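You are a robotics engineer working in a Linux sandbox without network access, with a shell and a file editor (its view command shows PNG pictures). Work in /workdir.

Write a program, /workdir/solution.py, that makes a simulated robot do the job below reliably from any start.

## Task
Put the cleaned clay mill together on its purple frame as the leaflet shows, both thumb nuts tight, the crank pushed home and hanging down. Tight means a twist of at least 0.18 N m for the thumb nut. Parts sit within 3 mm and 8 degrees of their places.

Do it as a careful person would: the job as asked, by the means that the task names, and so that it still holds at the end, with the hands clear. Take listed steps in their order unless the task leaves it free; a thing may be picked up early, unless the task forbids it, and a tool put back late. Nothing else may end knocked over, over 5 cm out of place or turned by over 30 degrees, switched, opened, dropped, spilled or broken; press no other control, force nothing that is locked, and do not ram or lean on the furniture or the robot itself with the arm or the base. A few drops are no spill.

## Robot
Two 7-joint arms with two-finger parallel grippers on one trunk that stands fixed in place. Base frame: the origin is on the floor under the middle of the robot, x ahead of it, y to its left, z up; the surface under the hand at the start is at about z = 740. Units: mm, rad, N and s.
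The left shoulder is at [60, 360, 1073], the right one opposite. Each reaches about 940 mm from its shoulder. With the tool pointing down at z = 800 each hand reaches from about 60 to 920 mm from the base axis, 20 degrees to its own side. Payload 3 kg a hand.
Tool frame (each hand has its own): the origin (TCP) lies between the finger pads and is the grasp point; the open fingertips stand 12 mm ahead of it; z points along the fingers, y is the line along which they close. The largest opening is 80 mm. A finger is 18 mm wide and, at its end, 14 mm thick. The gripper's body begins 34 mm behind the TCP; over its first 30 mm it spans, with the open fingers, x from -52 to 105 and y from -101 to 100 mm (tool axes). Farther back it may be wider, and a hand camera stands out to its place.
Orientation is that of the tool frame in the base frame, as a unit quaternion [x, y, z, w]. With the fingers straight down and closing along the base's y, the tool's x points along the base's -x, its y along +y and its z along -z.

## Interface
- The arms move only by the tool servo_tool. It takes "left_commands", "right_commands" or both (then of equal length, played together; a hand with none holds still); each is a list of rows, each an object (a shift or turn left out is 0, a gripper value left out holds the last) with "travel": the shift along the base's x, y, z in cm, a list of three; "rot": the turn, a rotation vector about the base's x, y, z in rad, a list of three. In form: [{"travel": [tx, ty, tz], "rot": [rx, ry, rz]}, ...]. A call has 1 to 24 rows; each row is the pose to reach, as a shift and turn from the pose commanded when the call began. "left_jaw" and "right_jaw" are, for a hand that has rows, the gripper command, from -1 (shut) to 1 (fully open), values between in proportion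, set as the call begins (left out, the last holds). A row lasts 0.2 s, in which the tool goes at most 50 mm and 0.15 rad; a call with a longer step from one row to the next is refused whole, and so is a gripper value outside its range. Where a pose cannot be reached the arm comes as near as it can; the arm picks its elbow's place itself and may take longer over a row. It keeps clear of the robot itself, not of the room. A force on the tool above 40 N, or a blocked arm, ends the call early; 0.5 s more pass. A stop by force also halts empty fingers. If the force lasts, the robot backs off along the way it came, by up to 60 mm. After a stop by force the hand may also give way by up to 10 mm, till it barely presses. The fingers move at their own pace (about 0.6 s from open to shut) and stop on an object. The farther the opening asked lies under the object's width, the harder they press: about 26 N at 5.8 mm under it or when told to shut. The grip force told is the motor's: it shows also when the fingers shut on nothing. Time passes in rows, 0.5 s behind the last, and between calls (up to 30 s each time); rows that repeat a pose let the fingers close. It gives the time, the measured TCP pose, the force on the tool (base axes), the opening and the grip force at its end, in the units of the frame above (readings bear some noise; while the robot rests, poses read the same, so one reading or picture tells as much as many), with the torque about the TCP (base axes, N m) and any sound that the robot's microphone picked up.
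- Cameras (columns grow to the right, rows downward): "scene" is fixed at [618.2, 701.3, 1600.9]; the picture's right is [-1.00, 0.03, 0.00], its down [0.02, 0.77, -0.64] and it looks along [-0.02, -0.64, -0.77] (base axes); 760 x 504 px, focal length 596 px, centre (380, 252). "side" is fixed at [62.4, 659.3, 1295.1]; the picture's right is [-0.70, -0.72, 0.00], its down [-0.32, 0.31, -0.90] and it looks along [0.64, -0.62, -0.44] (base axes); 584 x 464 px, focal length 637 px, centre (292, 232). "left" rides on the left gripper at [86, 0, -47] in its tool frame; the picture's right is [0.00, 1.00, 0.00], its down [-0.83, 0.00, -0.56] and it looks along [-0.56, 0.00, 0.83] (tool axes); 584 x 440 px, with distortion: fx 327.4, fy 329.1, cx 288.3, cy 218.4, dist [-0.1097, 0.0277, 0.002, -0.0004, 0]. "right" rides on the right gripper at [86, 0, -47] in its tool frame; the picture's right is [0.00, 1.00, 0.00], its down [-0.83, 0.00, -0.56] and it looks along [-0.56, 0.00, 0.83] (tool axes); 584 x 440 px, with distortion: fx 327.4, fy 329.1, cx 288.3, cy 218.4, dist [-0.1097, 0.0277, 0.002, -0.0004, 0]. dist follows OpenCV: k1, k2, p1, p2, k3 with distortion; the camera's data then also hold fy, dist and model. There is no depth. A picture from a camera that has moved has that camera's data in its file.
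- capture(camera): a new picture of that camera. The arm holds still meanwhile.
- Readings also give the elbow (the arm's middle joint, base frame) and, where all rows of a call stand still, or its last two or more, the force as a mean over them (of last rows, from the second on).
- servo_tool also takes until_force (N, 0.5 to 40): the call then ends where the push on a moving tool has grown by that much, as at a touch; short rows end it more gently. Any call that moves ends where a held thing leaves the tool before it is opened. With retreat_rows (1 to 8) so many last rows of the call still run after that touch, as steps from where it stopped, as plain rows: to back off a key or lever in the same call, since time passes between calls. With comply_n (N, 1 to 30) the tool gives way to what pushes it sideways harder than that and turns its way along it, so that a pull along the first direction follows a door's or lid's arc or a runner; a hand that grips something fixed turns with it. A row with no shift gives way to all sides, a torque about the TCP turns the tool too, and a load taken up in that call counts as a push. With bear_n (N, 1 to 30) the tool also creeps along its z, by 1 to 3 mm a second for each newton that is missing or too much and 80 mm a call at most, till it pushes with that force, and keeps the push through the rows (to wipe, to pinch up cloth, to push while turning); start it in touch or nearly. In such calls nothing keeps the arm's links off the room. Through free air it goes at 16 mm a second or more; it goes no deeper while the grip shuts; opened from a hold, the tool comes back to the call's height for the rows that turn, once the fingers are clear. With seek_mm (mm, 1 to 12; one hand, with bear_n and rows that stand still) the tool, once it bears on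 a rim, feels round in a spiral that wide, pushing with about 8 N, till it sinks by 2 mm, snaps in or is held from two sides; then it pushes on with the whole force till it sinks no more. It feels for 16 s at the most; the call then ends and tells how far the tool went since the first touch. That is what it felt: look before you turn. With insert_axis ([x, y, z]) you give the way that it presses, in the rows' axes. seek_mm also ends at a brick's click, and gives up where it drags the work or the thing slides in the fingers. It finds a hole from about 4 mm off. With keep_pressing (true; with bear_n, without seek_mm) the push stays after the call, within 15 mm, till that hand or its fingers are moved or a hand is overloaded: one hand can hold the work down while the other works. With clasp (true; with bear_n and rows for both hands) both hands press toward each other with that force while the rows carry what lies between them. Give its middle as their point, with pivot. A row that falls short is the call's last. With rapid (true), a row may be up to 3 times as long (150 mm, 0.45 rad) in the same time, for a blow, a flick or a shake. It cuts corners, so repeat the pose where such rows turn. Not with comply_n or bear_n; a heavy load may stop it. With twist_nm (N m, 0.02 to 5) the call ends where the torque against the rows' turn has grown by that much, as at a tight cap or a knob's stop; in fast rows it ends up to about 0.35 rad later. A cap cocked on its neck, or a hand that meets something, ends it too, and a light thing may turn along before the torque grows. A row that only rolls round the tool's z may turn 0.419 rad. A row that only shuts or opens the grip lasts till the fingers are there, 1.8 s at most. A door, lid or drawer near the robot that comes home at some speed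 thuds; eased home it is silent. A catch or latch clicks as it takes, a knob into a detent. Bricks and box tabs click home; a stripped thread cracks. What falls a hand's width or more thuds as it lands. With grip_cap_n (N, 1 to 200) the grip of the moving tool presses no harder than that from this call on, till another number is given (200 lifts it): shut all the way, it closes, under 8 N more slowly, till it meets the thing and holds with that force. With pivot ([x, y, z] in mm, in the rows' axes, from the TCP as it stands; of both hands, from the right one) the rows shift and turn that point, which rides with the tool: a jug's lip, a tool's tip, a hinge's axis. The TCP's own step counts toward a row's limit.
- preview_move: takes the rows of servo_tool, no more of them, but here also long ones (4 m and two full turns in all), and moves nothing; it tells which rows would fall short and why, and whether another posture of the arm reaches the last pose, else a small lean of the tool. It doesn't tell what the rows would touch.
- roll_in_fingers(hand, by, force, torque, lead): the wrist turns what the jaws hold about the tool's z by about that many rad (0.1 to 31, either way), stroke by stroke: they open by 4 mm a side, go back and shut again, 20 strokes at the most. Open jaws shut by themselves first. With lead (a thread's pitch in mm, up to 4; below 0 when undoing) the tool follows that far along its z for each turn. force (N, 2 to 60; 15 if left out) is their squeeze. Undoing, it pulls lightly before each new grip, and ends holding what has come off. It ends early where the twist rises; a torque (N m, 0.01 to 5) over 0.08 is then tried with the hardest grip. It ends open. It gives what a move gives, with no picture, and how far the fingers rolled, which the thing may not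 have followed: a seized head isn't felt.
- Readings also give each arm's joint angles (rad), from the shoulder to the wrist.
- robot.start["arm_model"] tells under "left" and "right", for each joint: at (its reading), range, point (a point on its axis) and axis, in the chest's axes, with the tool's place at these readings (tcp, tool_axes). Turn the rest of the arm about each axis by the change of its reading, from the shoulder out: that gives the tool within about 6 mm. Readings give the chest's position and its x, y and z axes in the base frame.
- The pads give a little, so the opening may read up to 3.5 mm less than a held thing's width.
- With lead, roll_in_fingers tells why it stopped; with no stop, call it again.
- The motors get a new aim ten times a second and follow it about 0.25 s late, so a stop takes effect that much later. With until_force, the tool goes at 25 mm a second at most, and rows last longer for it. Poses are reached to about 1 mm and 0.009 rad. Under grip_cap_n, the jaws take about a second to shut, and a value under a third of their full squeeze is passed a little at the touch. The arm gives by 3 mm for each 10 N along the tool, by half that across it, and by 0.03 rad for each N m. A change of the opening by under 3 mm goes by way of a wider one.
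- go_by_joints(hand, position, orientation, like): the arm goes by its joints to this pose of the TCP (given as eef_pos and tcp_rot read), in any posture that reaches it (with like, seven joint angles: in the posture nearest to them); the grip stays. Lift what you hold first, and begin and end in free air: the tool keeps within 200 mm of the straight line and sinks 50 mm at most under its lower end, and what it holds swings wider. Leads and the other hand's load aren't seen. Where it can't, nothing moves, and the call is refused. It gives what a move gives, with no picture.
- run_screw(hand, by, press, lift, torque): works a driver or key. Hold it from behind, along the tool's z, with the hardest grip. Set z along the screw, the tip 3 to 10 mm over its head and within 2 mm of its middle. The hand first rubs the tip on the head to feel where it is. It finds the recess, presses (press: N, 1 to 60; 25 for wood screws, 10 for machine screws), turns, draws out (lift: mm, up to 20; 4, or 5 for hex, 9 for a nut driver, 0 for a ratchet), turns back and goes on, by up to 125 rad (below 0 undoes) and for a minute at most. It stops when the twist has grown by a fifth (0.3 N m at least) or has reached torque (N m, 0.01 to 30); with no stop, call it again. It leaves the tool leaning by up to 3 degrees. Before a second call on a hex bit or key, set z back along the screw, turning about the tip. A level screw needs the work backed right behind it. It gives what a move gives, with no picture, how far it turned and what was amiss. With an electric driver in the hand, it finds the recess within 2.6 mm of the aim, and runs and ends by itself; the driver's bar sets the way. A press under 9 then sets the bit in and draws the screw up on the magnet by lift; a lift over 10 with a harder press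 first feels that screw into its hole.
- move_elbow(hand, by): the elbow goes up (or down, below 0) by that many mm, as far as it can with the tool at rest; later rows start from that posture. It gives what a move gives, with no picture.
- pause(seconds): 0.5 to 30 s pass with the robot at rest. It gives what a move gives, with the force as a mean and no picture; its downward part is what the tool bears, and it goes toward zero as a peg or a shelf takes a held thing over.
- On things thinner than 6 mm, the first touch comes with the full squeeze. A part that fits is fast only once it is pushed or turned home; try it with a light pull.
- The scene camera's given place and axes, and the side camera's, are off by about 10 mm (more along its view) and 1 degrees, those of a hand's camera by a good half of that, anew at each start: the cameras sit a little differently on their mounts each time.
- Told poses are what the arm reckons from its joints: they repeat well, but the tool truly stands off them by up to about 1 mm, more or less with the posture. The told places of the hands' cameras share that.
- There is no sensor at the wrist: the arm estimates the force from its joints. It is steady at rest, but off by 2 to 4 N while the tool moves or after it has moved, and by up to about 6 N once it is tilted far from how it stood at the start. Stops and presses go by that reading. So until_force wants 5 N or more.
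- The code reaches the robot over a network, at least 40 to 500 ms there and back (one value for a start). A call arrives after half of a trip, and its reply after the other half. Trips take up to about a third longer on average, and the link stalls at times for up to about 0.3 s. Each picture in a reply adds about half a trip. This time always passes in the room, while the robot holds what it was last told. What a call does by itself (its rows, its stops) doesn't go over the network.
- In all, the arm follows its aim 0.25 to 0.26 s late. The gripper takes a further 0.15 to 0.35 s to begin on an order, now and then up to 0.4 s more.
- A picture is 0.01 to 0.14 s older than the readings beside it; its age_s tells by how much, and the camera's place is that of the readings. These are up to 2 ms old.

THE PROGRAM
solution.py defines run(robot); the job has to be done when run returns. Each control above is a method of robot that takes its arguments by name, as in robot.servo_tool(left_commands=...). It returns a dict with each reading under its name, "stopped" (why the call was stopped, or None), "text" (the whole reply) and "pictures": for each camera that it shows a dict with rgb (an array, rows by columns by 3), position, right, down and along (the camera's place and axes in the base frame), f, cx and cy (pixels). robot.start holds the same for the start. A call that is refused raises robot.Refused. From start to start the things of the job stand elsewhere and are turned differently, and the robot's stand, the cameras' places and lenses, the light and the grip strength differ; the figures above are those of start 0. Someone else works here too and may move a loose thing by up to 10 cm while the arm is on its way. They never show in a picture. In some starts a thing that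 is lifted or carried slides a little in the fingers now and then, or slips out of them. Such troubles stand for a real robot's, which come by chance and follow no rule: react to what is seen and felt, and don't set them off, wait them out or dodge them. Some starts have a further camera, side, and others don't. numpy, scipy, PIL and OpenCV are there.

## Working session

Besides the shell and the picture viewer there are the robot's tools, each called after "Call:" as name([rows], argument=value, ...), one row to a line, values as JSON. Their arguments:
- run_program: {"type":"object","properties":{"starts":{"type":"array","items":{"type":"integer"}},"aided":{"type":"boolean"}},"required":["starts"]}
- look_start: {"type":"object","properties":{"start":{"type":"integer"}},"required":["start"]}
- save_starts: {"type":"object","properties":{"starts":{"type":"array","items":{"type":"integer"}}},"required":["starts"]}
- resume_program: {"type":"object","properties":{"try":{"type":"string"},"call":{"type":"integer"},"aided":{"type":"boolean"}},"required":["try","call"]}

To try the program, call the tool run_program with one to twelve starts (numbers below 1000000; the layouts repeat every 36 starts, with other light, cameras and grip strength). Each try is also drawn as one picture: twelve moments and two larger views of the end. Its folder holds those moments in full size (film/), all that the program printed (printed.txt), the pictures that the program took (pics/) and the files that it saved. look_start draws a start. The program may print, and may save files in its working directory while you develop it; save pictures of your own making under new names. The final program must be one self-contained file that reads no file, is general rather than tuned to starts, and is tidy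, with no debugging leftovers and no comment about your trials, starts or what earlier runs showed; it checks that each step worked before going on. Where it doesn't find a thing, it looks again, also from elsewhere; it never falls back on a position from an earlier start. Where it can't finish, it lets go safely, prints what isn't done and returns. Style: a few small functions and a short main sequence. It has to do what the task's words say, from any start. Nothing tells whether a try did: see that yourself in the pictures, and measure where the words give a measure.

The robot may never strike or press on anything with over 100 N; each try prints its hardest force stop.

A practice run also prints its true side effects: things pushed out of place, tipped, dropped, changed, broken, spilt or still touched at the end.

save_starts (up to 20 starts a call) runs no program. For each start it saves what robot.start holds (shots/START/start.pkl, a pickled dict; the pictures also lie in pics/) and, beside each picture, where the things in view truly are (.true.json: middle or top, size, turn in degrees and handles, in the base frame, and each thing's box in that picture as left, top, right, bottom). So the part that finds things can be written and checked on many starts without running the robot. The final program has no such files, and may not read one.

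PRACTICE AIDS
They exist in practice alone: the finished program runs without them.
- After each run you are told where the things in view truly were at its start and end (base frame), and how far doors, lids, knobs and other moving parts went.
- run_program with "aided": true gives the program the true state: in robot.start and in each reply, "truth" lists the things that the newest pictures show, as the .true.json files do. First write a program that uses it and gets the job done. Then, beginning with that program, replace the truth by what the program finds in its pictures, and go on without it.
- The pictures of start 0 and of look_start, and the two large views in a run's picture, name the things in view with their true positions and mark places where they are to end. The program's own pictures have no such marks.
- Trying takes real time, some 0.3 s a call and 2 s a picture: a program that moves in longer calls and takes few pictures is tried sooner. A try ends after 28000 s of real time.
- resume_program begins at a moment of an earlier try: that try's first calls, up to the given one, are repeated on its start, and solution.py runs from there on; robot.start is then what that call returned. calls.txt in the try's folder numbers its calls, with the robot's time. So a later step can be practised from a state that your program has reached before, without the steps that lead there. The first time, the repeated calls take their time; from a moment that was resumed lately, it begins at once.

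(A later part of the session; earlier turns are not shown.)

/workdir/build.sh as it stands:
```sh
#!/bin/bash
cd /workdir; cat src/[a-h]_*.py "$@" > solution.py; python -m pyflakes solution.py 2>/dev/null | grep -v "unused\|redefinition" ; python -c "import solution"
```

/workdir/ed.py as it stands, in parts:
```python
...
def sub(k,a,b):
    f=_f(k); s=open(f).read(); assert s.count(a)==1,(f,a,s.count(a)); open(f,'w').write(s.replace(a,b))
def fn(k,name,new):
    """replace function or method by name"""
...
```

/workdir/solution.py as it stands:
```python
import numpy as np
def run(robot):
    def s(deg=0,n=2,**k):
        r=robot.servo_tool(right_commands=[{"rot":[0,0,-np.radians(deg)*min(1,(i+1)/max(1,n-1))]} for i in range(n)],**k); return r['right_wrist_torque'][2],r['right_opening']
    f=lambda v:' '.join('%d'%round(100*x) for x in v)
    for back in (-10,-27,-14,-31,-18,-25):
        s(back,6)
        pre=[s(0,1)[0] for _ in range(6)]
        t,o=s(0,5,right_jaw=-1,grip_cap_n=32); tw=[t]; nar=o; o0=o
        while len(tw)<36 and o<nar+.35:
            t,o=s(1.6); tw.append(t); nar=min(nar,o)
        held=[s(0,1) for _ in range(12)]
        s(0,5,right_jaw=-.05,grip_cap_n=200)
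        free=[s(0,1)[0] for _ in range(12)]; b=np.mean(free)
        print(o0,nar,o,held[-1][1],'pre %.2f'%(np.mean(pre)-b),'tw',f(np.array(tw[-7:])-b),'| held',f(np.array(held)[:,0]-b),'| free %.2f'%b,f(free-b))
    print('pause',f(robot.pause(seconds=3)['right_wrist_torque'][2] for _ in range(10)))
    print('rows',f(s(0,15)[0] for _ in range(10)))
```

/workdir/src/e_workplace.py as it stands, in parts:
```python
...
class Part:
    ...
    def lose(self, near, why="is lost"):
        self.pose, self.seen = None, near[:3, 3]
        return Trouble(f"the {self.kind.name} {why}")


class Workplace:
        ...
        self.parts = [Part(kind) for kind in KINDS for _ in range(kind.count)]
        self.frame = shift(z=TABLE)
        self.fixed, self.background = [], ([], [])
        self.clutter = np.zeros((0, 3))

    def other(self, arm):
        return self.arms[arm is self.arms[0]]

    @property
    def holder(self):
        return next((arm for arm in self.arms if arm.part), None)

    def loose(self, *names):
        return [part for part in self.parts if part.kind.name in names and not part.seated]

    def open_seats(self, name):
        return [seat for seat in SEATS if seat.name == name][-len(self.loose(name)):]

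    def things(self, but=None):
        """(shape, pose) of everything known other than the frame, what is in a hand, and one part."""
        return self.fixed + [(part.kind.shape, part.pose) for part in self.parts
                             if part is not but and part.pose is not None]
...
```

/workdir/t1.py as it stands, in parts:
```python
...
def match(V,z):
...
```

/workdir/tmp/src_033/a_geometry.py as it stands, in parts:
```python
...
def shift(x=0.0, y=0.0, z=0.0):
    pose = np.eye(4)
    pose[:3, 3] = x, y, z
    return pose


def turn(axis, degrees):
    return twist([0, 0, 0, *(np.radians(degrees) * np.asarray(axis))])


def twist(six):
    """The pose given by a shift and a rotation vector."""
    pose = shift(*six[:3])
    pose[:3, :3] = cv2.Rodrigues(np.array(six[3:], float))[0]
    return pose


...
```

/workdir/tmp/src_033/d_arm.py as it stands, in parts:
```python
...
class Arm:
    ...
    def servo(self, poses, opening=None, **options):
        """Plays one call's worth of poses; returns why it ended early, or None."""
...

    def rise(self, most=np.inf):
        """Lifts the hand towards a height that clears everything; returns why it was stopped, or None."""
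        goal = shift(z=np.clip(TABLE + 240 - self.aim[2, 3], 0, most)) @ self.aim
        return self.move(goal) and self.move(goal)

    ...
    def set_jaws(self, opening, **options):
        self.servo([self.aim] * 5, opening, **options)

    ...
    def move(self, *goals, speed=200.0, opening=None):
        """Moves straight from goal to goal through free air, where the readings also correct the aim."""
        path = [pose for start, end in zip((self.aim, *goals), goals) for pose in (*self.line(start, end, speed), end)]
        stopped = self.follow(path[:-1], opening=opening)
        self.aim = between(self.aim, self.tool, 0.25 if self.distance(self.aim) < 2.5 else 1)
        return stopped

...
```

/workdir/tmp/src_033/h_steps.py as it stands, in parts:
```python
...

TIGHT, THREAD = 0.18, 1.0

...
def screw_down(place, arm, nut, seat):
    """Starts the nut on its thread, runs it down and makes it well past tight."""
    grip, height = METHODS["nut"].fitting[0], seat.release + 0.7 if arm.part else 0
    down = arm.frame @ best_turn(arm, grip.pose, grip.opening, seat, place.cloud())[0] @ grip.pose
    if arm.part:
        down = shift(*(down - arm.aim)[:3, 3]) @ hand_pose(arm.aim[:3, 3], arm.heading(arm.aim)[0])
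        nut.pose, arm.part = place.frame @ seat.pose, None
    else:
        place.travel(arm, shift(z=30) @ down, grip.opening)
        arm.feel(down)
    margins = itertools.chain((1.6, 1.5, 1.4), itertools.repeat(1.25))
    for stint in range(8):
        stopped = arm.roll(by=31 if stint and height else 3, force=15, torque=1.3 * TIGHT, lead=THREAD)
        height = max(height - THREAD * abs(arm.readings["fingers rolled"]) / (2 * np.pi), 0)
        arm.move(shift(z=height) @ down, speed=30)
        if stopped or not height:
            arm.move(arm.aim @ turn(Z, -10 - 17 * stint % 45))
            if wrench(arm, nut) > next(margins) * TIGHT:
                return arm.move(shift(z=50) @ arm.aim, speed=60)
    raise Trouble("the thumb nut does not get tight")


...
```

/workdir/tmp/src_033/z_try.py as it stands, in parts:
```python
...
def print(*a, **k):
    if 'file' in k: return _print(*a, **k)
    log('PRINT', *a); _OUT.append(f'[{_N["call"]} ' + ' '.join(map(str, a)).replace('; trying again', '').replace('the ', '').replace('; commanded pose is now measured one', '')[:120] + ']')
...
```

```bash
cd /workdir && ./build.sh; cat > tmp/x.py <<'E'
import re,glob,numpy as np
W=[]
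for f in sorted(glob.glob('runs/02[5-9]*/log.txt')+glob.glob('runs/03*/log.txt')):
    if '031_start403' in f: continue
    idle=[];seq=None;on=False;mine=[]
    for l in open(f):
        m=re.match(r"#\d+ t\d+ (\w) (\S+) (\[.*?\])?.*-> \[(.*?)\] F \[(.*?)\] M \[(.*?)\] o (\S+) (\S+)",l)
        if l.startswith('=====') and on:
            for i,s in enumerate(mine): W.append((f,np.array(s),np.mean(idle),i==len(mine)-1))
            idle=[];on=False;mine=[];seq=None
        if not m: continue
        mz=float(m[6].split(',')[2]); o=float(m[7]); g=float(m[8])
        if 'roll_in' in l: on=True
        if not on: continue
        if g>10 and 24<o<30: seq=(seq or [])+[(o,mz,g)]
        elif o>30:
            idle.append(mz)
            if seq and len(seq)>1: mine.append(seq)
            seq=None
print(len(W))
desc=[w[1][:,0].min() for w in W if w[1][0,0]-w[1][:,0].min()>0.7 and w[1][-1,0]>w[1][:,0].min()+.3]
print('flat',dict(zip(*(x.tolist() for x in np.unique(desc,return_counts=True)))))
for lo,hi in ((0,22.5),(22.5,25.5),(25.5,29),(29,40)):
  for name,t in (('flat',lambda n:n<25.85),('flank',lambda n:n>=25.85)):
    S=[w for w in W if lo<=np.median(w[1][:,2])<hi and t(w[1][:,0].min()) and w[1][-1,0]>w[1][:,0].min()+.3]
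    if not S: continue
    prof=[np.mean([w[1][-k,1]-w[2] for w in S if len(w[1])>=k]) for k in range(7,0,-1) if any(len(w[1])>=k for w in S)]
    v=[w[1][-4:,1].mean()-w[2] for w in S]
    print(lo,hi,name,len(S),'last',sum(w[3] for w in S),np.round(prof,2),'m4 %.2f sd %.2f'%(np.mean(v),np.std(v)))
print(np.percentile([np.median(w[1][:,2]) for w in W],(0,5,25,50,75,100)))
print('no pry, accepted',[(w[0][5:17],len(w[1]),round(float(w[1][-3:,1].mean()-w[2]),2)) for w in W if w[3] and w[1][-1,0]<=w[1][:,0].min()+.3])
E
python - < tmp/x.py
```

```text
234
flat {25.3: 2, 25.4: 14, 25.5: 52, 25.6: 31, 25.7: 5}
0 22.5 flat 40 last 25 [0.11 0.14 0.21 0.26 0.31 0.3  0.3 ] m4 0.29 sd 0.08
0 22.5 flank 8 last 0 [0.16 0.16 0.24 0.25 0.22 0.25 0.22] m4 0.23 sd 0.04
22.5 25.5 flat 34 last 24 [0.19 0.22 0.25 0.3  0.32 0.33 0.31] m4 0.32 sd 0.08
22.5 25.5 flank 7 last 2 [0.24 0.24 0.29 0.25 0.3  0.35 0.24] m4 0.29 sd 0.09
25.5 29 flat 41 last 36 [0.3  0.33 0.35 0.35 0.35 0.4  0.41] m4 0.38 sd 0.07
25.5 29 flank 13 last 6 [0.25 0.27 0.27 0.3  0.3  0.28 0.3 ] m4 0.30 sd 0.11
29 40 flat 36 last 34 [0.37 0.41 0.4  0.4  0.44 0.42 0.43] m4 0.42 sd 0.07
29 40 flank 21 last 10 [0.31 0.31 0.31 0.32 0.32 0.31 0.29] m4 0.31 sd 0.08
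[19.5    20.8325 23.9    26.3    30.8    35.2   ]
no pry, accepted [('025_start187', 30, 0.49), ('025_start208', 14, 0.46), ('025_start215', 14, 0.38), ('027_start255', 8, 0.37), ('027_start259', 16, 0.5), ('027_start275', 5, 0.39), ('027_start275', 22, 0.52), ('029_start311', 22, 0.48), ('029_start341', 21, 0.46), ('029_start344', 19, 0.53), ('029_start350', 22, 0.43), ('030_start341', 17, 0.39), ('030_start372', 27, 0.52), ('030_start387', 17, 0.39), ('031_start396', 17, 0.43), ('031_start396', 9, 0.45), ('031_start399', 9, 0.41), ('031_start405', 12, 0.43), ('031_start412', 24, 0.49), ('031_start412', 18, 0.46), ('031_start417', 12, 0.32), ('031_start420', 9, 0.32), ('032_start424', 17, 0.53), ('032_start426', 21, 0.45), ('032_start439', 8, 0.49), ('034_start432', 10, 0.42), ('034_start432', 21, 0.54), ('034_start442', 28, 0.46)]
```

```bash
cd /workdir && python - <<'E'
from ed import *
fn('h','wrench','''
def wrench(arm, nut, swing):
    """Swings back, then turns the nut on with a hard grip till its lobes pry the fingers off a flat. Returns the twist.

    The reading is off by a new amount after every move, so the twist and its zero are both means over several steps.
    """
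    zero = np.mean([arm.swivel(-swing / 8) for _ in range(8)])
    arm.set_jaws(0, grip_cap_n=32)
    if not 24 < arm.opening < 30:
        arm.set_jaws(38, grip_cap_n=200)
        raise nut.lose(arm.tool, "has left its stud")
    narrowest, twists = arm.opening, [0] * 4
    while len(twists) < 44 and np.mean(twists[-4:]) < 3 * TIGHT:
        twists.append(arm.swivel(1.6) - zero)
        narrowest = min(narrowest, arm.opening)
        if narrowest < min(ACROSS_FLATS + 0.4, arm.opening - 0.35):
            break
    arm.set_jaws(38, grip_cap_n=200)
    return np.mean(twists[-4:])
''')
sub('h','TIGHT, THREAD = 0.18, 1.0','TIGHT, THREAD, ACROSS_FLATS = 0.18, 1.0, 25.5')
sub('h','''    margins = itertools.chain((1.6, 1.5, 1.4), itertools.repeat(1.25))
''','''    margins = itertools.chain((1.5, 1.4), itertools.repeat(1.3))
''')
sub('h','''        if stopped or not height:
            arm.move(arm.aim @ turn(Z, -10 - 17 * stint % 45))
            if wrench(arm, nut) > next(margins) * TIGHT:
                return arm.move(shift(z=50) @ arm.aim, speed=60)
''','''        if (stopped or not height) and wrench(arm, nut, 10 + 17 * stint % 45) > next(margins) * TIGHT:
            arm.move(shift(z=50) @ arm.aim, speed=60)
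            return
''')
sub('d','''    @property
    def torque(self):
        """About the vertical."""
        return self.readings[self.name + "_wrist_torque"][2]

''','')
sub('d','''    def rise(self, most=np.inf):''','''    def swivel(self, degrees):
        """Turns the hand a little about its own axis; returns the torque on it about the vertical."""
        self.servo([self.aim @ turn(Z, degrees)] * 2)
        return self.readings[self.name + "_wrist_torque"][2]

    def rise(self, most=np.inf):''')
E
grep -n "\.torque" src/*.py; ./build.sh; cat src/a_geometry.py
```

```text
import heapq
import itertools
from collections import namedtuple
from contextlib import suppress
from functools import cached_property

import cv2
import numpy as np
from scipy.ndimage import binary_dilation, binary_erosion
from scipy.spatial import cKDTree
from scipy.spatial.transform import Rotation

X, Y, Z = np.eye(3)
RANDOM = np.random.default_rng(0)


# ---------------------------------------------------------------- poses (4 x 4, mm)

def shift(x=0.0, y=0.0, z=0.0):
    pose = np.eye(4)
    pose[:3, 3] = x, y, z
    return pose


def turn(axis, degrees):
    return twist([0, 0, 0, *(np.radians(degrees) * np.asarray(axis))])


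def twist(six):
    """The pose given by a shift and a rotation vector."""
    pose = shift(*six[:3])
    pose[:3, :3] = cv2.Rodrigues(np.array(six[3:], float))[0]
    return pose


def inverse(pose):
    back = np.eye(4)
    back[:3, :3] = pose[:3, :3].T
    back[:3, 3] = -pose[:3, 3] @ pose[:3, :3]
    return back


def apply(pose, points):
    return np.asarray(points, float) @ pose[:3, :3].T + pose[:3, 3]


def unit(vector):
    return vector / (np.linalg.norm(vector, axis=-1, keepdims=True) + 1e-12)


def ramp(value, low, high):
    return np.clip((value - low) / (high - low), 0, 1)


def gap(start, end):
    """The shift and the rotation vector, in base axes, that lead from one pose to another."""
    return end[:3, 3] - start[:3, 3], Rotation.from_matrix(end[:3, :3] @ start[:3, :3].T).as_rotvec()


def between(start, end, share):
    travel, rot = gap(start, end)
    return twist([*(start[:3, 3] + share * travel), *(share * rot)]) @ shift(*-start[:3, 3]) @ start


def pivoted(pose, change, axes):
    """A pose after a change that is given in other axes."""
    return axes @ change @ inverse(axes) @ pose


# ---------------------------------------------------------------- shapes

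def box(x, y, z):
    """A box from three ranges; a single number stands for plus and minus that much."""
    return np.array([sorted(r) if np.ndim(r) else (-r, r) for r in (x, y, z)], float).T


def circle(centre, axis, radius, count):
    """Points on a circle, and their tangents."""
    u = unit(np.cross(axis, X if abs(axis[0]) < 0.9 else Y))
    angles = np.linspace(0, 2 * np.pi, count, endpoint=False)[:, None]
    spokes = np.cos(angles) * u + np.sin(angles) * np.cross(axis, u)
    return centre + radius * spokes, np.cross(axis, spokes)


def along(start, end, pitch, least=1):
    count = max(least, int(np.linalg.norm(np.subtract(end, start)) / pitch))
    return start + np.subtract(end, start) * (np.arange(count)[:, None] + 0.5) / count


def distance_to_boxes(points, boxes):
    """Signed distance from points to the nearest of some boxes."""
    points, nearest = np.moveaxis(points, -1, 0).copy(), np.inf
    for low, high in boxes:
        x, y, z = (np.maximum(a - p, p - b) for p, a, b in zip(points, low, high))
        outside = np.sqrt(sum(np.maximum(beyond, 0) ** 2 for beyond in (x, y, z)))
        nearest = np.minimum(nearest, outside + np.minimum(np.maximum(np.maximum(x, y), z), 0))
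    return nearest


def lowest(boxes, pose):
    return (np.asarray(boxes) * pose[2, :3]).min(1).sum(1).min() + pose[2, 3]


def distance_to_line(points, start, end):
    way = end - start
    return np.linalg.norm(points - start - np.outer(np.clip((points - start) @ way / (way @ way), 0, 1), way), axis=1)


class Shape:
    """A rigid thing made of boxes and rods (start, end, radius), with rings (centre, normal, radius) on its faces.

    sharp picks the box edges that show in pictures; with a colour, only the outline of that colour counts.
    """

    def __init__(self, boxes=(), rods=(), rings=(), pitch=3.0, least=1, sharp=None, colour=None):
        self.boxes = np.reshape(boxes, (-1, 2, 3))
        self.rods = [(np.array(a, float), np.array(b, float), r) for a, b, r in rods]
        self.rings = [(np.array(c, float), np.array(n, float), r) for c, n, r in rings]
        self.pitch, self.colour = pitch, colour
        points, tangents = self._box_edges(least)
        keep = sharp(points, tangents) if sharp else slice(None)
        self.edges = points[keep], tangents[keep]
        self.solids = [np.array(list(itertools.product(*b.T))) for b in self.boxes]
        self.solids += [np.vstack([circle(c, unit(b - a), r, 16)[0] for c in (a, b)]) for a, b, r in self.rods]
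        self.bounds = np.array([(solid.min(0), solid.max(0)) for solid in self.solids])
        self.hulls = [np.vstack([solid] + [along(p, q, 12) for p, q in self._struts(solid)]) for solid in self.solids]

    @staticmethod
    def _struts(solid):
        if len(solid) > 8:
            return zip(*np.split(solid, 2))
        return [(p, q) for p, q in itertools.combinations(solid, 2) if (p != q).sum() == 1]

    def _box_edges(self, least):
        points, tangents = [np.zeros((0, 3))], [np.zeros((0, 3))]
        for corners, axis, i, j in itertools.product(self.boxes, range(3), (0, 1), (0, 1)):
            t, u, v = np.roll(np.eye(3), -axis, axis=0)
            foot = corners[i] * u + corners[j] * v
            line = along(foot + corners[0] * t, foot + corners[1] * t, self.pitch, least)
            around = line[:, None, None] + 0.1 * np.array([u + v, u - v, v - u, -u - v])[:, None]
            filled = ((around > self.boxes[:, 0]) & (around < self.boxes[:, 1])).all(3).any(2).sum(1)
            points.append(line[filled == 1])
            tangents.append(np.tile(t, (len(points[-1]), 1)))
        return np.vstack(points), np.vstack(tangents)

    @cached_property
    def skin(self):
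        """Points all over the surface."""
        points = []
        for low, high in self.boxes:
            pitch = max(6, (high - low).max() / 25)
            grid = np.array(list(itertools.product(*(np.linspace(a, b, int((b - a) / pitch) + 2)
                                                     for a, b in zip(low, high)))))
            points.append(grid[((grid == low) | (grid == high)).any(1)])
        for start, end, radius in self.rods:
            points += [circle(centre, unit(end - start), radius, int(4 + 2 * radius))[0]
                       for centre in (start, *along(start, end, 8), end)]
        return np.vstack(points)

    def apart(self, one, other):
        """How far the shape's corners are from each other, at the most, in two poses."""
        corners = np.vstack(self.solids)
        return np.linalg.norm(apply(one, corners) - apply(other, corners), axis=1).max()

    def hides(self, points, eye, grow=-0.3):
        """Which of the points this shape, grown by so much, covers from the eye."""
        rays = eye - points + 1e-9
        low = (self.boxes[:, 0] - grow - points[:, None]) / rays[:, None]
        high = (self.boxes[:, 1] + grow - points[:, None]) / rays[:, None]
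        enter, leave = np.minimum(low, high).max(2), np.maximum(low, high).min(2)
        hidden = (np.maximum(enter, 0) < np.minimum(leave, 1)).any(1)
        for start, end, radius in self.rods:
            axis, length = unit(end - start), np.linalg.norm(end - start)
            height, climb = (points - start) @ axis, rays @ axis
            off, drift = points - start - np.outer(height, axis), rays - np.outer(climb, axis)
            a, b = (drift ** 2).sum(1), (off * drift).sum(1)
            root = np.sqrt(np.maximum(b * b - a * ((off ** 2).sum(1) - (radius + grow) ** 2), 0))
            caps = np.array([-grow - height, length + grow - height]) / climb
            enter = np.maximum((-b - root) / a, caps.min(0))
            leave = np.minimum((-b + root) / a, caps.max(0))
            hidden |= np.maximum(enter, 0) < np.minimum(leave, 1)
        return hidden

    def outline(self, eye):
        """Points and tangents of the edges that show from the eye."""
        pieces = [self.edges]
        for start, end, radius in self.rods:
            axis = unit(end - start)
            pieces += [circle(cap, axis, radius, max(12, int(6.3 * radius / self.pitch))) for cap in (start, end)]
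            out = eye - start - axis * ((eye - start) @ axis)
            near = radius / np.linalg.norm(out)
            for side in (-1, 1) if near < 1 else ():
                rim = radius * (near * unit(out) + side * np.sqrt(1 - near ** 2) * np.cross(axis, unit(out)))
                line = along(start + rim, end + rim, self.pitch)
                pieces.append((line, np.tile(axis, (len(line), 1))))
        pieces += [circle(c, n, r, 12) for c, n, r in self.rings if unit(eye - c) @ n > 0.3]
        points, tangents = (np.vstack(p) for p in zip(*pieces))
        seen = ~self.hides(points, eye)
        return points[seen], tangents[seen]
```

```bash
cd /workdir && ./build.sh src/y_debug.py src/z_try.py; rm -rf tmp/src_036; cp -r src tmp/src_036; head -12 solution.py
```

```text
import heapq
import itertools
from collections import namedtuple
from contextlib import suppress
from functools import cached_property

import cv2
import numpy as np
from scipy.ndimage import binary_dilation, binary_erosion
from scipy.spatial import cKDTree
from scipy.spatial.transform import Rotation
```

Call:
run_program(starts=[444,445,446,447,448,449,450,451,452,453,454,455])

```text
start 444: the program ran to its end; ended at 1224 s after 441 calls; force stops 0; side effects: none; picture: runs/036_start444/film.png
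truly, at the start (base frame, mm): steel roller middle [731.0, 227.0, 763.0], turned 171.0 degrees; scraper plate middle [629.0, 243.0, 771.0], turned -99.0 degrees; bearing cover middle [495.0, -236.0, 745.0], turned 177.0 degrees; steel roller middle [787.0, 218.0, 763.0], turned -9.0 degrees; scraper plate middle [673.0, 236.0, 771.0], turned -99.0 degrees; bearing cover middle [727.0, -257.0, 745.0], turned -1.0 degrees; catch tray middle [908.0, -343.0, 749.0], turned 171.0 degrees; crank handle middle [585.0, -302.0, 749.0], turned -79.0 degrees; thumb nut middle [628.0, 20.0, 748.0], turned 57.0 degrees; thumb nut middle [455.0, -32.0, 748.0], turned 12.0 degrees; black daisy bead middle [625.0, -467.0, 759.0], turned 127.0 degrees; drying rest middle [709.0, 230.0, 750.0], turned -99.0 degrees; pink round bead middle [685.0, -444.0, 756.0], turned -159.0 degrees; silver end cap middle [625.0, -513.0, 756.0], turned 90.0 degrees; bead board middle [655.0, -490.0, 748.0], turned -90.0 degrees; yellow drum bead middle [685.0, -490.0, 757.0], turned 164.0 degrees
truly, at the end (base frame, mm): steel roller middle [718.0, -50.0, 831.0], turned 0.0 degrees; scraper plate middle [663.0, -50.0, 823.0], turned -90.0 degrees; bearing cover middle [705.0, -138.0, 851.0], turned -90.0 degrees; steel roller middle [692.0, -50.0, 831.0], turned 180.0 degrees; scraper plate middle [747.0, -49.0, 823.0], turned -90.0 degrees; bearing cover middle [705.0, 38.0, 851.0], turned -90.0 degrees; catch tray middle [705.0, -50.0, 755.0], turned 90.0 degrees; crank handle middle [690.0, -162.0, 800.0], turned -91.0 degrees; thumb nut middle [705.0, -138.0, 864.0], turned -11.0 degrees; thumb nut middle [705.0, 38.0, 864.0], turned 5.0 degrees; black daisy bead middle [625.0, -467.0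, 759.0], turned 127.0 degrees; silver end cap middle [625.0, -513.0, 756.0], turned 90.0 degrees; bead board middle [655.0, -490.0, 748.0], turned -90.0 degrees; yellow drum bead middle [685.0, -490.0, 757.0], turned 164.0 degrees; pink round bead middle [685.0, -444.0, 756.0], turned -159.0 degrees; purple round bead middle [685.0, -536.0, 757.0], turned 90.0 degrees
tra rol rol scr [135 left arm was stopped on its way: stopped in row 17 (left hand): held thing left tool] scr [182 cover slipped out of fingers] cov cov nut aside340 nut cra cpu 120 rss 307

start 445: the program ran to its end; ended at 1127 s after 368 calls; force stops 0; side effects: none; picture: runs/036_start445/film.png
truly, at the start (base frame, mm): steel roller middle [656.0, 243.0, 763.0], turned -159.0 degrees; scraper plate middle [560.0, 206.0, 771.0], turned -69.0 degrees; bearing cover middle [489.0, -45.0, 745.0], turned 18.0 degrees; steel roller middle [709.0, 264.0, 763.0], turned 21.0 degrees; scraper plate middle [602.0, 223.0, 771.0], turned -69.0 degrees; bearing cover middle [769.0, -242.0, 745.0], turned 8.0 degrees; catch tray middle [927.0, -232.0, 749.0], turned -24.0 degrees; crank handle middle [575.0, -254.0, 749.0], turned -89.0 degrees; thumb nut middle [496.0, -206.0, 748.0], turned -4.0 degrees; thumb nut middle [665.0, -163.0, 748.0], turned 86.0 degrees; drying rest middle [635.0, 235.0, 750.0], turned -69.0 degrees; black daisy bead middle [625.0, -417.0, 759.0], turned 127.0 degrees; pink round bead middle [685.0, -394.0, 756.0], turned -159.0 degrees; silver end cap middle [625.0, -463.0, 756.0], turned 90.0 degrees; bead board middle [655.0, -440.0, 748.0], turned -90.0 degrees; yellow drum bead middle [685.0, -440.0, 757.0], turned 164.0 degrees
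truly, at the end (base frame, mm): steel roller middle [691.0, 0.0, 831.0], turned 0.0 degrees; scraper plate middle [663.0, -1.0, 823.0], turned -90.0 degrees; bearing cover middle [705.0, 89.0, 851.0], turned -90.0 degrees; steel roller middle [718.0, 0.0, 831.0], turned 0.0 degrees; scraper plate middle [747.0, 0.0, 823.0], turned -90.0 degrees; bearing cover middle [705.0, -88.0, 851.0], turned -90.0 degrees; catch tray middle [705.0, 0.0, 755.0], turned -90.0 degrees; crank handle middle [690.0, -112.0, 800.0], turned -90.0 degrees; thumb nut middle [705.0, 88.0, 864.0], turned -135.0 degrees; thumb nut middle [705.0, -88.0, 864.0], turned -45.0 degrees; silver end cap middle [625.0, -463.0, 756.0], turned 90.0 degrees; black daisy bead middle [625.0, -417.0, 759.0], turned 127.0 degrees; bead board middle [655.0, -440.0, 748.0], turned -90.0 degrees; purple round bead middle [685.0, -486.0, 757.0], turned 90.0 degrees; yellow drum bead middle [685.0, -440.0, 757.0], turned 164.0 degrees; pink round bead middle [685.0, -394.0, 756.0], turned -159.0 degrees
aside39 tra rol rol scr scr cov cov nut nut cra cpu 87 rss 281

start 446: the program ran to its end; ended at 1109 s after 404 calls; force stops 0; side effects: none; picture: runs/036_start446/film.png
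truly, at the start (base frame, mm): steel roller middle [716.0, 161.0, 763.0], turned -150.0 degrees; scraper plate middle [627.0, 110.0, 771.0], turned -60.0 degrees; bearing cover middle [490.0, -118.0, 745.0], turned 75.0 degrees; steel roller middle [765.0, 190.0, 763.0], turned 30.0 degrees; scraper plate middle [666.0, 132.0, 771.0], turned -60.0 degrees; bearing cover middle [604.0, -174.0, 745.0], turned -136.0 degrees; catch tray middle [847.0, -340.0, 749.0], turned 60.0 degrees; crank handle middle [630.0, -373.0, 749.0], turned -64.0 degrees; thumb nut middle [616.0, -16.0, 748.0], turned -106.0 degrees; thumb nut middle [494.0, -294.0, 748.0], turned -92.0 degrees; black daisy bead middle [625.0, -517.0, 759.0], turned 127.0 degrees; drying rest middle [696.0, 150.0, 750.0], turned -60.0 degrees; pink round bead middle [685.0, -494.0, 756.0], turned -159.0 degrees; bead board middle [655.0, -540.0, 748.0], turned -90.0 degrees; yellow drum bead middle [685.0, -540.0, 757.0], turned 164.0 degrees; silver end cap middle [625.0, -563.0, 756.0], turned 90.0 degrees
truly, at the end (base frame, mm): steel roller middle [719.0, -100.0, 831.0], turned 0.0 degrees; scraper plate middle [747.0, -100.0, 823.0], turned -90.0 degrees; bearing cover middle [705.0, -12.0, 851.0], turned -90.0 degrees; steel roller middle [692.0, -100.0, 831.0], turned 180.0 degrees; scraper plate middle [663.0, -99.0, 823.0], turned -90.0 degrees; bearing cover middle [704.0, -188.0, 851.0], turned -90.0 degrees; catch tray middle [706.0, -100.0, 755.0], turned 90.0 degrees; crank handle middle [690.0, -212.0, 800.0], turned -90.0 degrees; thumb nut middle [705.0, -188.0, 864.0], turned 57.0 degrees; thumb nut middle [705.0, -12.0, 864.0], turned 64.0 degrees; black daisy bead middle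 [625.0, -517.0, 759.0], turned 127.0 degrees; silver end cap middle [625.0, -563.0, 756.0], turned 90.0 degrees; bead board middle [655.0, -540.0, 748.0], turned -90.0 degrees; pink round bead middle [685.0, -494.0, 756.0], turned -159.0 degrees; yellow drum bead middle [685.0, -540.0, 757.0], turned 164.0 degrees; purple round bead middle [685.0, -586.0, 757.0], turned 90.0 degrees
aside39 tra rol rol scr scr cov cov nut aside265 nut aside374 cra cpu 96 rss 284

start 447: the program ran to its end; ended at 1150 s after 460 calls; force stops 0; side effects: none; picture: runs/036_start447/film.png
truly, at the start (base frame, mm): steel roller middle [742.0, 326.0, 763.0], turned -176.0 degrees; scraper plate middle [639.0, 318.0, 771.0], turned -86.0 degrees; bearing cover middle [705.0, -133.0, 745.0], turned 66.0 degrees; steel roller middle [798.0, 330.0, 763.0], turned 4.0 degrees; scraper plate middle [684.0, 321.0, 771.0], turned -86.0 degrees; bearing cover middle [716.0, -247.0, 745.0], turned 33.0 degrees; catch tray middle [925.0, -190.0, 749.0], turned 60.0 degrees; crank handle middle [584.0, -125.0, 749.0], turned -107.0 degrees; thumb nut middle [619.0, 185.0, 748.0], turned -139.0 degrees; thumb nut middle [578.0, 64.0, 748.0], turned -16.0 degrees; drying rest middle [719.0, 324.0, 750.0], turned -86.0 degrees; black daisy bead middle [625.0, -367.0, 759.0], turned 127.0 degrees; pink round bead middle [685.0, -344.0, 756.0], turned -159.0 degrees; pen blank middle [795.0, -355.0, 822.0], turned -90.0 degrees; yellow drum bead middle [685.0, -390.0, 757.0], turned 164.0 degrees; silver end cap middle [625.0, -413.0, 756.0], turned 90.0 degrees
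truly, at the end (base frame, mm): steel roller middle [718.0, 50.0, 831.0], turned 0.0 degrees; scraper plate middle [663.0, 51.0, 823.0], turned -90.0 degrees; bearing cover middle [705.0, 138.0, 851.0], turned -90.0 degrees; steel roller middle [692.0, 49.0, 831.0], turned 180.0 degrees; scraper plate middle [747.0, 50.0, 823.0], turned -90.0 degrees; bearing cover middle [705.0, -37.0, 851.0], turned -90.0 degrees; catch tray middle [705.0, 51.0, 755.0], turned -90.0 degrees; crank handle middle [690.0, -62.0, 800.0], turned -90.0 degrees; thumb nut middle [705.0, -38.0, 864.0], turned 134.0 degrees; thumb nut middle [705.0, 138.0, 864.0], turned -26.0 degrees; silver end cap middle [625.0, -413.0, 756.0], turned 90.0 degrees; black daisy bead middle [625.0, -367.0, 759.0], turned 127.0 degrees; bead board middle [655.0, -390.0, 748.0], turned -90.0 degrees; purple round bead middle [685.0, -436.0, 757.0], turned 90.0 degrees; yellow drum bead middle [685.0, -390.0, 757.0], turned 164.0 degrees; pink round bead middle [685.0, -344.0, 756.0], turned -159.0 degrees
aside39 [58 tray has slid too far in fingers] aside60 tra rol rol scr scr [191 right arm was stopped on its way: stopped in row 16 (right hand): held thing left tool] [222 cover did not go in] cov cov nut [338 left arm was stopped on its way: stopped in row 1 (left hand): held thing left tool] nut [423 crank slipped out of fingers] cra cpu 119 rss 316

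start 448: the program ran to its end; ended at 1003 s after 365 calls; force stops 0; side effects: none; picture: runs/036_start448/film.png
truly, at the start (base frame, mm): steel roller middle [703.0, 154.0, 763.0], turned 160.0 degrees; scraper plate middle [606.0, 189.0, 771.0], turned -110.0 degrees; bearing cover middle [396.0, -268.0, 745.0], turned -69.0 degrees; steel roller middle [757.0, 135.0, 763.0], turned -20.0 degrees; scraper plate middle [649.0, 174.0, 771.0], turned -110.0 degrees; bearing cover middle [780.0, -310.0, 745.0], turned 30.0 degrees; catch tray middle [945.0, -307.0, 749.0], turned 154.0 degrees; crank handle middle [621.0, -286.0, 749.0], turned -75.0 degrees; thumb nut middle [577.0, -55.0, 748.0], turned 77.0 degrees; thumb nut middle [587.0, -392.0, 748.0], turned 162.0 degrees; drying rest middle [682.0, 162.0, 750.0], turned -110.0 degrees
truly, at the end (base frame, mm): steel roller middle [719.0, -100.0, 831.0], turned 0.0 degrees; scraper plate middle [747.0, -100.0, 823.0], turned -90.0 degrees; bearing cover middle [705.0, -188.0, 851.0], turned -90.0 degrees; steel roller middle [691.0, -101.0, 831.0], turned -180.0 degrees; scraper plate middle [663.0, -99.0, 823.0], turned -90.0 degrees; bearing cover middle [705.0, -12.0, 851.0], turned 90.0 degrees; catch tray middle [705.0, -99.0, 755.0], turned 90.0 degrees; crank handle middle [691.0, -212.0, 800.0], turned -90.0 degrees; thumb nut middle [705.0, -12.0, 864.0], turned 9.0 degrees; thumb nut middle [705.0, -188.0, 864.0], turned 25.0 degrees; black daisy bead middle [625.0, -517.0, 759.0], turned 127.0 degrees; silver end cap middle [625.0, -563.0, 756.0], turned 90.0 degrees; bead board middle [655.0, -540.0, 748.0], turned -90.0 degrees; pink round bead middle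 [685.0, -494.0, 756.0], turned -159.0 degrees; yellow drum bead middle [685.0, -540.0, 757.0], turned 164.0 degrees; purple round bead middle [685.0, -586.0, 757.0], turned 90.0 degrees
aside39 [51 tray slipped out of fingers] tra rol rol scr scr cov cov nut nut cra cpu 92 rss 307

start 449: the program ran to its end; ended at 1165 s after 381 calls; force stops 0; side effects: none; picture: runs/036_start449/film.png
truly, at the start (base frame, mm): steel roller middle [731.0, 229.0, 763.0], turned 166.0 degrees; scraper plate middle [631.0, 254.0, 771.0], turned -104.0 degrees; bearing cover middle [727.0, -265.0, 745.0], turned -68.0 degrees; steel roller middle [786.0, 215.0, 763.0], turned -14.0 degrees; scraper plate middle [674.0, 243.0, 771.0], turned -104.0 degrees; bearing cover middle [400.0, -109.0, 745.0], turned -176.0 degrees; catch tray middle [929.0, -226.0, 749.0], turned 94.0 degrees; crank handle middle [601.0, -244.0, 749.0], turned -71.0 degrees; thumb nut middle [501.0, -51.0, 748.0], turned 70.0 degrees; thumb nut middle [692.0, -188.0, 748.0], turned 98.0 degrees; drying rest middle [709.0, 235.0, 750.0], turned -104.0 degrees; black daisy bead middle [625.0, -417.0, 759.0], turned 127.0 degrees; pink round bead middle [685.0, -394.0, 756.0], turned -159.0 degrees; pen blank middle [795.0, -405.0, 822.0], turned -90.0 degrees; yellow drum bead middle [685.0, -440.0, 757.0], turned 164.0 degrees; silver end cap middle [625.0, -463.0, 756.0], turned 90.0 degrees
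truly, at the end (base frame, mm): steel roller middle [718.0, 0.0, 831.0], turned 0.0 degrees; scraper plate middle [663.0, 1.0, 823.0], turned -90.0 degrees; bearing cover middle [705.0, -88.0, 851.0], turned -90.0 degrees; steel roller middle [692.0, 1.0, 831.0], turned 180.0 degrees; scraper plate middle [747.0, 1.0, 823.0], turned -90.0 degrees; bearing cover middle [705.0, 88.0, 851.0], turned 90.0 degrees; catch tray middle [706.0, 0.0, 755.0], turned -90.0 degrees; crank handle middle [690.0, -112.0, 800.0], turned -91.0 degrees; thumb nut middle [705.0, 88.0, 864.0], turned -108.0 degrees; thumb nut middle [705.0, -88.0, 864.0], turned -31.0 degrees; silver end cap middle [625.0, -463.0, 756.0], turned 90.0 degrees; black daisy bead middle [625.0, -417.0, 759.0], turned 127.0 degrees; bead board middle [655.0, -440.0, 748.0], turned -90.0 degrees; purple round bead middle [685.0, -486.0, 757.0], turned 90.0 degrees; yellow drum bead middle [685.0, -440.0, 757.0], turned 164.0 degrees; pink round bead middle [685.0, -394.0, 756.0], turned -159.0 degrees
aside41 tra rol rol scr scr cov cov [211 nut is no longer where it was] nut nut aside352 cra cpu 88 rss 322

start 450: the program ran to its end; ended at 958 s after 368 calls; force stops 0; side effects: none; picture: runs/036_start450/film.png
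truly, at the start (base frame, mm): steel roller middle [648.0, 285.0, 763.0], turned -150.0 degrees; scraper plate middle [559.0, 234.0, 771.0], turned -60.0 degrees; bearing cover middle [502.0, -42.0, 745.0], turned -81.0 degrees; steel roller middle [698.0, 314.0, 763.0], turned 30.0 degrees; scraper plate middle [598.0, 256.0, 771.0], turned -60.0 degrees; bearing cover middle [581.0, -168.0, 745.0], turned 90.0 degrees; catch tray middle [858.0, -231.0, 749.0], turned -162.0 degrees; crank handle middle [707.0, -176.0, 749.0], turned -79.0 degrees; thumb nut middle [534.0, 113.0, 748.0], turned -99.0 degrees; thumb nut middle [491.0, 21.0, 748.0], turned -132.0 degrees; drying rest middle [629.0, 274.0, 750.0], turned -60.0 degrees; pen blank middle [795.0, -355.0, 822.0], turned -90.0 degrees; pink round bead middle [685.0, -344.0, 756.0], turned -159.0 degrees; black daisy bead middle [625.0, -367.0, 759.0], turned 127.0 degrees; yellow drum bead middle [685.0, -390.0, 757.0], turned 164.0 degrees; bead board middle [655.0, -390.0, 748.0], turned -90.0 degrees
truly, at the end (base frame, mm): steel roller middle [692.0, 50.0, 831.0], turned 180.0 degrees; scraper plate middle [663.0, 51.0, 823.0], turned -90.0 degrees; bearing cover middle [705.0, 138.0, 851.0], turned -90.0 degrees; steel roller middle [718.0, 50.0, 831.0], turned 0.0 degrees; scraper plate middle [747.0, 50.0, 823.0], turned -90.0 degrees; bearing cover middle [704.0, -38.0, 851.0], turned -90.0 degrees; catch tray middle [705.0, 50.0, 755.0], turned -90.0 degrees; crank handle middle [690.0, -62.0, 800.0], turned -91.0 degrees; thumb nut middle [705.0, 138.0, 864.0], turned -168.0 degrees; thumb nut middle [705.0, -38.0, 864.0], turned 35.0 degrees; silver end cap middle [625.0, -413.0, 756.0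], turned 90.0 degrees; black daisy bead middle [625.0, -367.0, 759.0], turned 127.0 degrees; bead board middle [655.0, -390.0, 748.0], turned -90.0 degrees; purple round bead middle [685.0, -436.0, 757.0], turned 90.0 degrees; yellow drum bead middle [685.0, -390.0, 757.0], turned 164.0 degrees; pink round bead middle [685.0, -344.0, 756.0], turned -159.0 degrees
tra rol rol scr scr cov cov nut nut cra cpu 86 rss 284

start 451: the program ran to its end; ended at 957 s after 334 calls; force stops 0; side effects: none; picture: runs/036_start451/film.png
truly, at the start (base frame, mm): steel roller middle [713.0, 230.0, 763.0], turned -179.0 degrees; scraper plate middle [610.0, 229.0, 771.0], turned -89.0 degrees; bearing cover middle [780.0, -250.0, 745.0], turned 52.0 degrees; steel roller middle [770.0, 230.0, 763.0], turned 1.0 degrees; scraper plate middle [655.0, 229.0, 771.0], turned -89.0 degrees; bearing cover middle [561.0, 12.0, 745.0], turned -113.0 degrees; catch tray middle [528.0, -132.0, 749.0], turned -170.0 degrees; crank handle middle [542.0, -252.0, 749.0], turned -104.0 degrees; thumb nut middle [485.0, 97.0, 748.0], turned -52.0 degrees; thumb nut middle [799.0, 51.0, 748.0], turned -131.0 degrees; black daisy bead middle [625.0, -417.0, 759.0], turned 127.0 degrees; pink round bead middle [685.0, -394.0, 756.0], turned -159.0 degrees; pen blank middle [795.0, -405.0, 822.0], turned -90.0 degrees; yellow drum bead middle [685.0, -440.0, 757.0], turned 164.0 degrees; silver end cap middle [625.0, -463.0, 756.0], turned 90.0 degrees; bead board middle [655.0, -440.0, 748.0], turned -90.0 degrees
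truly, at the end (base frame, mm): steel roller middle [691.0, 0.0, 831.0], turned 0.0 degrees; scraper plate middle [663.0, 0.0, 823.0], turned -90.0 degrees; bearing cover middle [706.0, -87.0, 851.0], turned 90.0 degrees; steel roller middle [718.0, 0.0, 831.0], turned 0.0 degrees; scraper plate middle [747.0, 1.0, 823.0], turned -90.0 degrees; bearing cover middle [704.0, 88.0, 851.0], turned -90.0 degrees; catch tray middle [705.0, 0.0, 755.0], turned 90.0 degrees; crank handle middle [691.0, -112.0, 800.0], turned -90.0 degrees; thumb nut middle [705.0, 88.0, 864.0], turned 1.0 degrees; thumb nut middle [705.0, -88.0, 864.0], turned 106.0 degrees; silver end cap middle [625.0, -463.0, 756.0], turned 90.0 degrees; black daisy bead middle [625.0, -417.0, 759.0], turned 127.0 degrees; bead board middle [655.0, -440.0, 748.0], turned -90.0 degrees; purple round bead middle [685.0, -486.0, 757.0], turned 90.0 degrees; yellow drum bead middle [685.0, -440.0, 757.0], turned 164.0 degrees; pink round bead middle [685.0, -394.0, 756.0], turned -159.0 degrees
aside40 tra rol rol scr scr cov cov nut nut cra cpu 95 rss 281

start 452: the program ran to its end; ended at 1208 s after 416 calls; force stops 0; side effects: none; picture: runs/036_start452/film.png
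truly, at the start (base frame, mm): steel roller middle [692.0, 288.0, 763.0], turned -174.0 degrees; scraper plate middle [590.0, 277.0, 771.0], turned -84.0 degrees; bearing cover middle [520.0, -35.0, 745.0], turned -111.0 degrees; steel roller middle [749.0, 295.0, 763.0], turned 6.0 degrees; scraper plate middle [634.0, 282.0, 771.0], turned -84.0 degrees; bearing cover middle [679.0, -207.0, 745.0], turned 12.0 degrees; catch tray middle [845.0, -157.0, 749.0], turned 92.0 degrees; crank handle middle [579.0, -199.0, 749.0], turned -83.0 degrees; thumb nut middle [557.0, 147.0, 748.0], turned -7.0 degrees; thumb nut middle [490.0, 215.0, 748.0], turned 85.0 degrees; pen blank middle [795.0, -355.0, 822.0], turned -90.0 degrees; pink round bead middle [685.0, -344.0, 756.0], turned -159.0 degrees; black daisy bead middle [625.0, -367.0, 759.0], turned 127.0 degrees; yellow drum bead middle [685.0, -390.0, 757.0], turned 164.0 degrees; bead board middle [655.0, -390.0, 748.0], turned -90.0 degrees; pen blank middle [795.0, -425.0, 822.0], turned -90.0 degrees
truly, at the end (base frame, mm): steel roller middle [692.0, 49.0, 831.0], turned 180.0 degrees; scraper plate middle [663.0, 50.0, 823.0], turned -90.0 degrees; bearing cover middle [704.0, 138.0, 851.0], turned -90.0 degrees; steel roller middle [718.0, 50.0, 831.0], turned 0.0 degrees; scraper plate middle [747.0, 50.0, 823.0], turned -90.0 degrees; bearing cover middle [705.0, -38.0, 851.0], turned 90.0 degrees; catch tray middle [705.0, 50.0, 755.0], turned -90.0 degrees; crank handle middle [691.0, -62.0, 800.0], turned -90.0 degrees; thumb nut middle [705.0, 138.0, 864.0], turned -50.0 degrees; thumb nut middle [705.0, -38.0, 864.0], turned -167.0 degrees; silver end cap middle [625.0, -413.0, 756.0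], turned 90.0 degrees; black daisy bead middle [625.0, -367.0, 759.0], turned 127.0 degrees; bead board middle [655.0, -390.0, 748.0], turned -90.0 degrees; purple round bead middle [685.0, -436.0, 757.0], turned 90.0 degrees; yellow drum bead middle [685.0, -390.0, 757.0], turned 164.0 degrees; pink round bead middle [685.0, -344.0, 756.0], turned -159.0 degrees
aside40 tra [73 left arm was stopped on its way: stopped in row 7 (left hand): held thing left tool] [95 left arm was stopped on its way: stopped in row 24 (left hand): held thing left tool] rol drag126 drag142 rol scr scr cov cov nut nut cra cpu 240 rss 321

start 453: the program ran to its end; ended at 1113 s after 433 calls; force stops 0; side effects: none; picture: runs/036_start453/film.png
truly, at the start (base frame, mm): steel roller middle [725.0, 251.0, 763.0], turned -163.0 degrees; scraper plate middle [626.0, 222.0, 771.0], turned -73.0 degrees; bearing cover middle [654.0, -244.0, 745.0], turned 71.0 degrees; steel roller middle [779.0, 267.0, 763.0], turned 17.0 degrees; scraper plate middle [669.0, 234.0, 771.0], turned -73.0 degrees; bearing cover middle [509.0, -350.0, 745.0], turned -87.0 degrees; catch tray middle [906.0, -357.0, 749.0], turned 123.0 degrees; crank handle middle [505.0, -267.0, 749.0], turned -108.0 degrees; thumb nut middle [453.0, -19.0, 748.0], turned 171.0 degrees; thumb nut middle [527.0, 73.0, 748.0], turned 161.0 degrees; drying rest middle [703.0, 245.0, 750.0], turned -73.0 degrees; black daisy bead middle [625.0, -467.0, 759.0], turned 127.0 degrees; pink round bead middle [685.0, -444.0, 756.0], turned -159.0 degrees; silver end cap middle [625.0, -513.0, 756.0], turned 90.0 degrees; bead board middle [655.0, -490.0, 748.0], turned -90.0 degrees; yellow drum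 bead middle [685.0, -490.0, 757.0], turned 164.0 degrees
truly, at the end (base frame, mm): steel roller middle [718.0, -50.0, 831.0], turned 0.0 degrees; scraper plate middle [663.0, -50.0, 823.0], turned -90.0 degrees; bearing cover middle [706.0, -138.0, 851.0], turned -90.0 degrees; steel roller middle [692.0, -50.0, 831.0], turned 180.0 degrees; scraper plate middle [747.0, -49.0, 823.0], turned -90.0 degrees; bearing cover middle [706.0, 38.0, 851.0], turned 90.0 degrees; catch tray middle [705.0, -50.0, 755.0], turned -90.0 degrees; crank handle middle [690.0, -162.0, 800.0], turned -90.0 degrees; thumb nut middle [705.0, -138.0, 864.0], turned -156.0 degrees; thumb nut middle [705.0, 38.0, 864.0], turned 163.0 degrees; black daisy bead middle [625.0, -467.0, 759.0], turned 127.0 degrees; silver end cap middle [625.0, -513.0, 756.0], turned 90.0 degrees; bead board middle [655.0, -490.0, 748.0], turned -90.0 degrees; yellow drum bead middle [685.0, -490.0, 757.0], turned 164.0 degrees; pink round bead middle [685.0, -444.0, 756.0], turned -159.0 degrees; purple round bead middle [685.0, -536.0, 757.0], turned 90.0 degrees
[39 tray was not between fingers] aside54 tra rol rol scr scr cov cov [233 left arm was stopped on its way: stopped in row 13 (left hand): held thing left tool] nut [315 right arm was stopped on its way: stopped in row 24 (right hand): held thing left tool] nut cra cpu 104 rss 304

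start 454: the program ran to its end; ended at 987 s after 380 calls; force stops 0; side effects: none; picture: runs/036_start454/film.png
truly, at the start (base frame, mm): steel roller middle [710.0, 293.0, 763.0], turned -146.0 degrees; scraper plate middle [624.0, 236.0, 771.0], turned -56.0 degrees; bearing cover middle [548.0, -37.0, 745.0], turned 134.0 degrees; steel roller middle [757.0, 325.0, 763.0], turned 34.0 degrees; scraper plate middle [661.0, 261.0, 771.0], turned -56.0 degrees; bearing cover middle [672.0, -286.0, 745.0], turned 175.0 degrees; catch tray middle [776.0, -238.0, 749.0], turned -51.0 degrees; crank handle middle [591.0, -216.0, 749.0], turned -80.0 degrees; thumb nut middle [593.0, -295.0, 748.0], turned -42.0 degrees; thumb nut middle [606.0, -125.0, 748.0], turned -172.0 degrees; pink round bead middle [685.0, -394.0, 756.0], turned -159.0 degrees; black daisy bead middle [625.0, -417.0, 759.0], turned 127.0 degrees; pen blank middle [795.0, -405.0, 822.0], turned -90.0 degrees; yellow drum bead middle [685.0, -440.0, 757.0], turned 164.0 degrees; bead board middle [655.0, -440.0, 748.0], turned -90.0 degrees; silver end cap middle [625.0, -463.0, 756.0], turned 90.0 degrees
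truly, at the end (base frame, mm): steel roller middle [719.0, 0.0, 831.0], turned 180.0 degrees; scraper plate middle [747.0, 0.0, 823.0], turned -90.0 degrees; bearing cover middle [706.0, 88.0, 851.0], turned 90.0 degrees; steel roller middle [692.0, 0.0, 831.0], turned 180.0 degrees; scraper plate middle [663.0, 1.0, 823.0], turned -90.0 degrees; bearing cover middle [706.0, -87.0, 851.0], turned -90.0 degrees; catch tray middle [705.0, 0.0, 755.0], turned 91.0 degrees; crank handle middle [690.0, -112.0, 800.0], turned -91.0 degrees; thumb nut middle [705.0, -88.0, 864.0], turned -53.0 degrees; thumb nut middle [705.0, 88.0, 864.0], turned 144.0 degrees; silver end cap middle [625.0, -463.0, 756.0], turned 90.0 degrees; black daisy bead middle [625.0, -417.0, 759.0], turned 127.0 degrees; bead board middle [655.0, -440.0, 748.0], turned -90.0 degrees; purple round bead middle [685.0, -486.0, 757.0], turned 90.0 degrees; yellow drum bead middle [685.0, -440.0, 757.0], turned 164.0 degrees; pink round bead middle [685.0, -394.0, 756.0], turned -159.0 degrees
tra rol rol scr scr [159 cover was not between fingers] cov cov nut nut cra cpu 90 rss 315

start 455: the program ran to its end; ended at 1050 s after 394 calls; force stops 0; side effects: none; picture: runs/036_start455/film.png
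truly, at the start (base frame, mm): steel roller middle [727.0, 231.0, 763.0], turned -177.0 degrees; scraper plate middle [624.0, 226.0, 771.0], turned -87.0 degrees; bearing cover middle [793.0, -93.0, 745.0], turned 13.0 degrees; steel roller middle [784.0, 233.0, 763.0], turned 3.0 degrees; scraper plate middle [669.0, 228.0, 771.0], turned -87.0 degrees; bearing cover middle [758.0, -242.0, 745.0], turned 134.0 degrees; catch tray middle [880.0, -264.0, 749.0], turned -84.0 degrees; crank handle middle [499.0, -107.0, 749.0], turned -99.0 degrees; thumb nut middle [807.0, 103.0, 748.0], turned 142.0 degrees; thumb nut middle [546.0, 101.0, 748.0], turned -165.0 degrees; pen blank middle [795.0, -405.0, 822.0], turned -90.0 degrees; pink round bead middle [685.0, -394.0, 756.0], turned -159.0 degrees; drying rest middle [705.0, 230.0, 750.0], turned -87.0 degrees; black daisy bead middle [625.0, -417.0, 759.0], turned 127.0 degrees; yellow drum bead middle [685.0, -440.0, 757.0], turned 164.0 degrees; bead board middle [655.0, -440.0, 748.0], turned -90.0 degrees
truly, at the end (base frame, mm): steel roller middle [719.0, 0.0, 831.0], turned -180.0 degrees; scraper plate middle [663.0, -1.0, 823.0], turned -90.0 degrees; bearing cover middle [706.0, -87.0, 851.0], turned 90.0 degrees; steel roller middle [692.0, 0.0, 831.0], turned 180.0 degrees; scraper plate middle [747.0, -1.0, 823.0], turned -90.0 degrees; bearing cover middle [705.0, 88.0, 851.0], turned 90.0 degrees; catch tray middle [705.0, 0.0, 755.0], turned -90.0 degrees; crank handle middle [691.0, -112.0, 800.0], turned -90.0 degrees; thumb nut middle [705.0, -88.0, 864.0], turned -111.0 degrees; thumb nut middle [705.0, 88.0, 864.0], turned -62.0 degrees; silver end cap middle [625.0, -463.0, 756.0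], turned 90.0 degrees; black daisy bead middle [625.0, -417.0, 759.0], turned 127.0 degrees; bead board middle [655.0, -440.0, 748.0], turned -90.0 degrees; purple round bead middle [685.0, -486.0, 757.0], turned 90.0 degrees; yellow drum bead middle [685.0, -440.0, 757.0], turned 164.0 degrees; pink round bead middle [685.0, -394.0, 756.0], turned -159.0 degrees
aside39 tra rol rol scr scr cov aside189 cov nut aside286 nut cra cpu 112 rss 284
```

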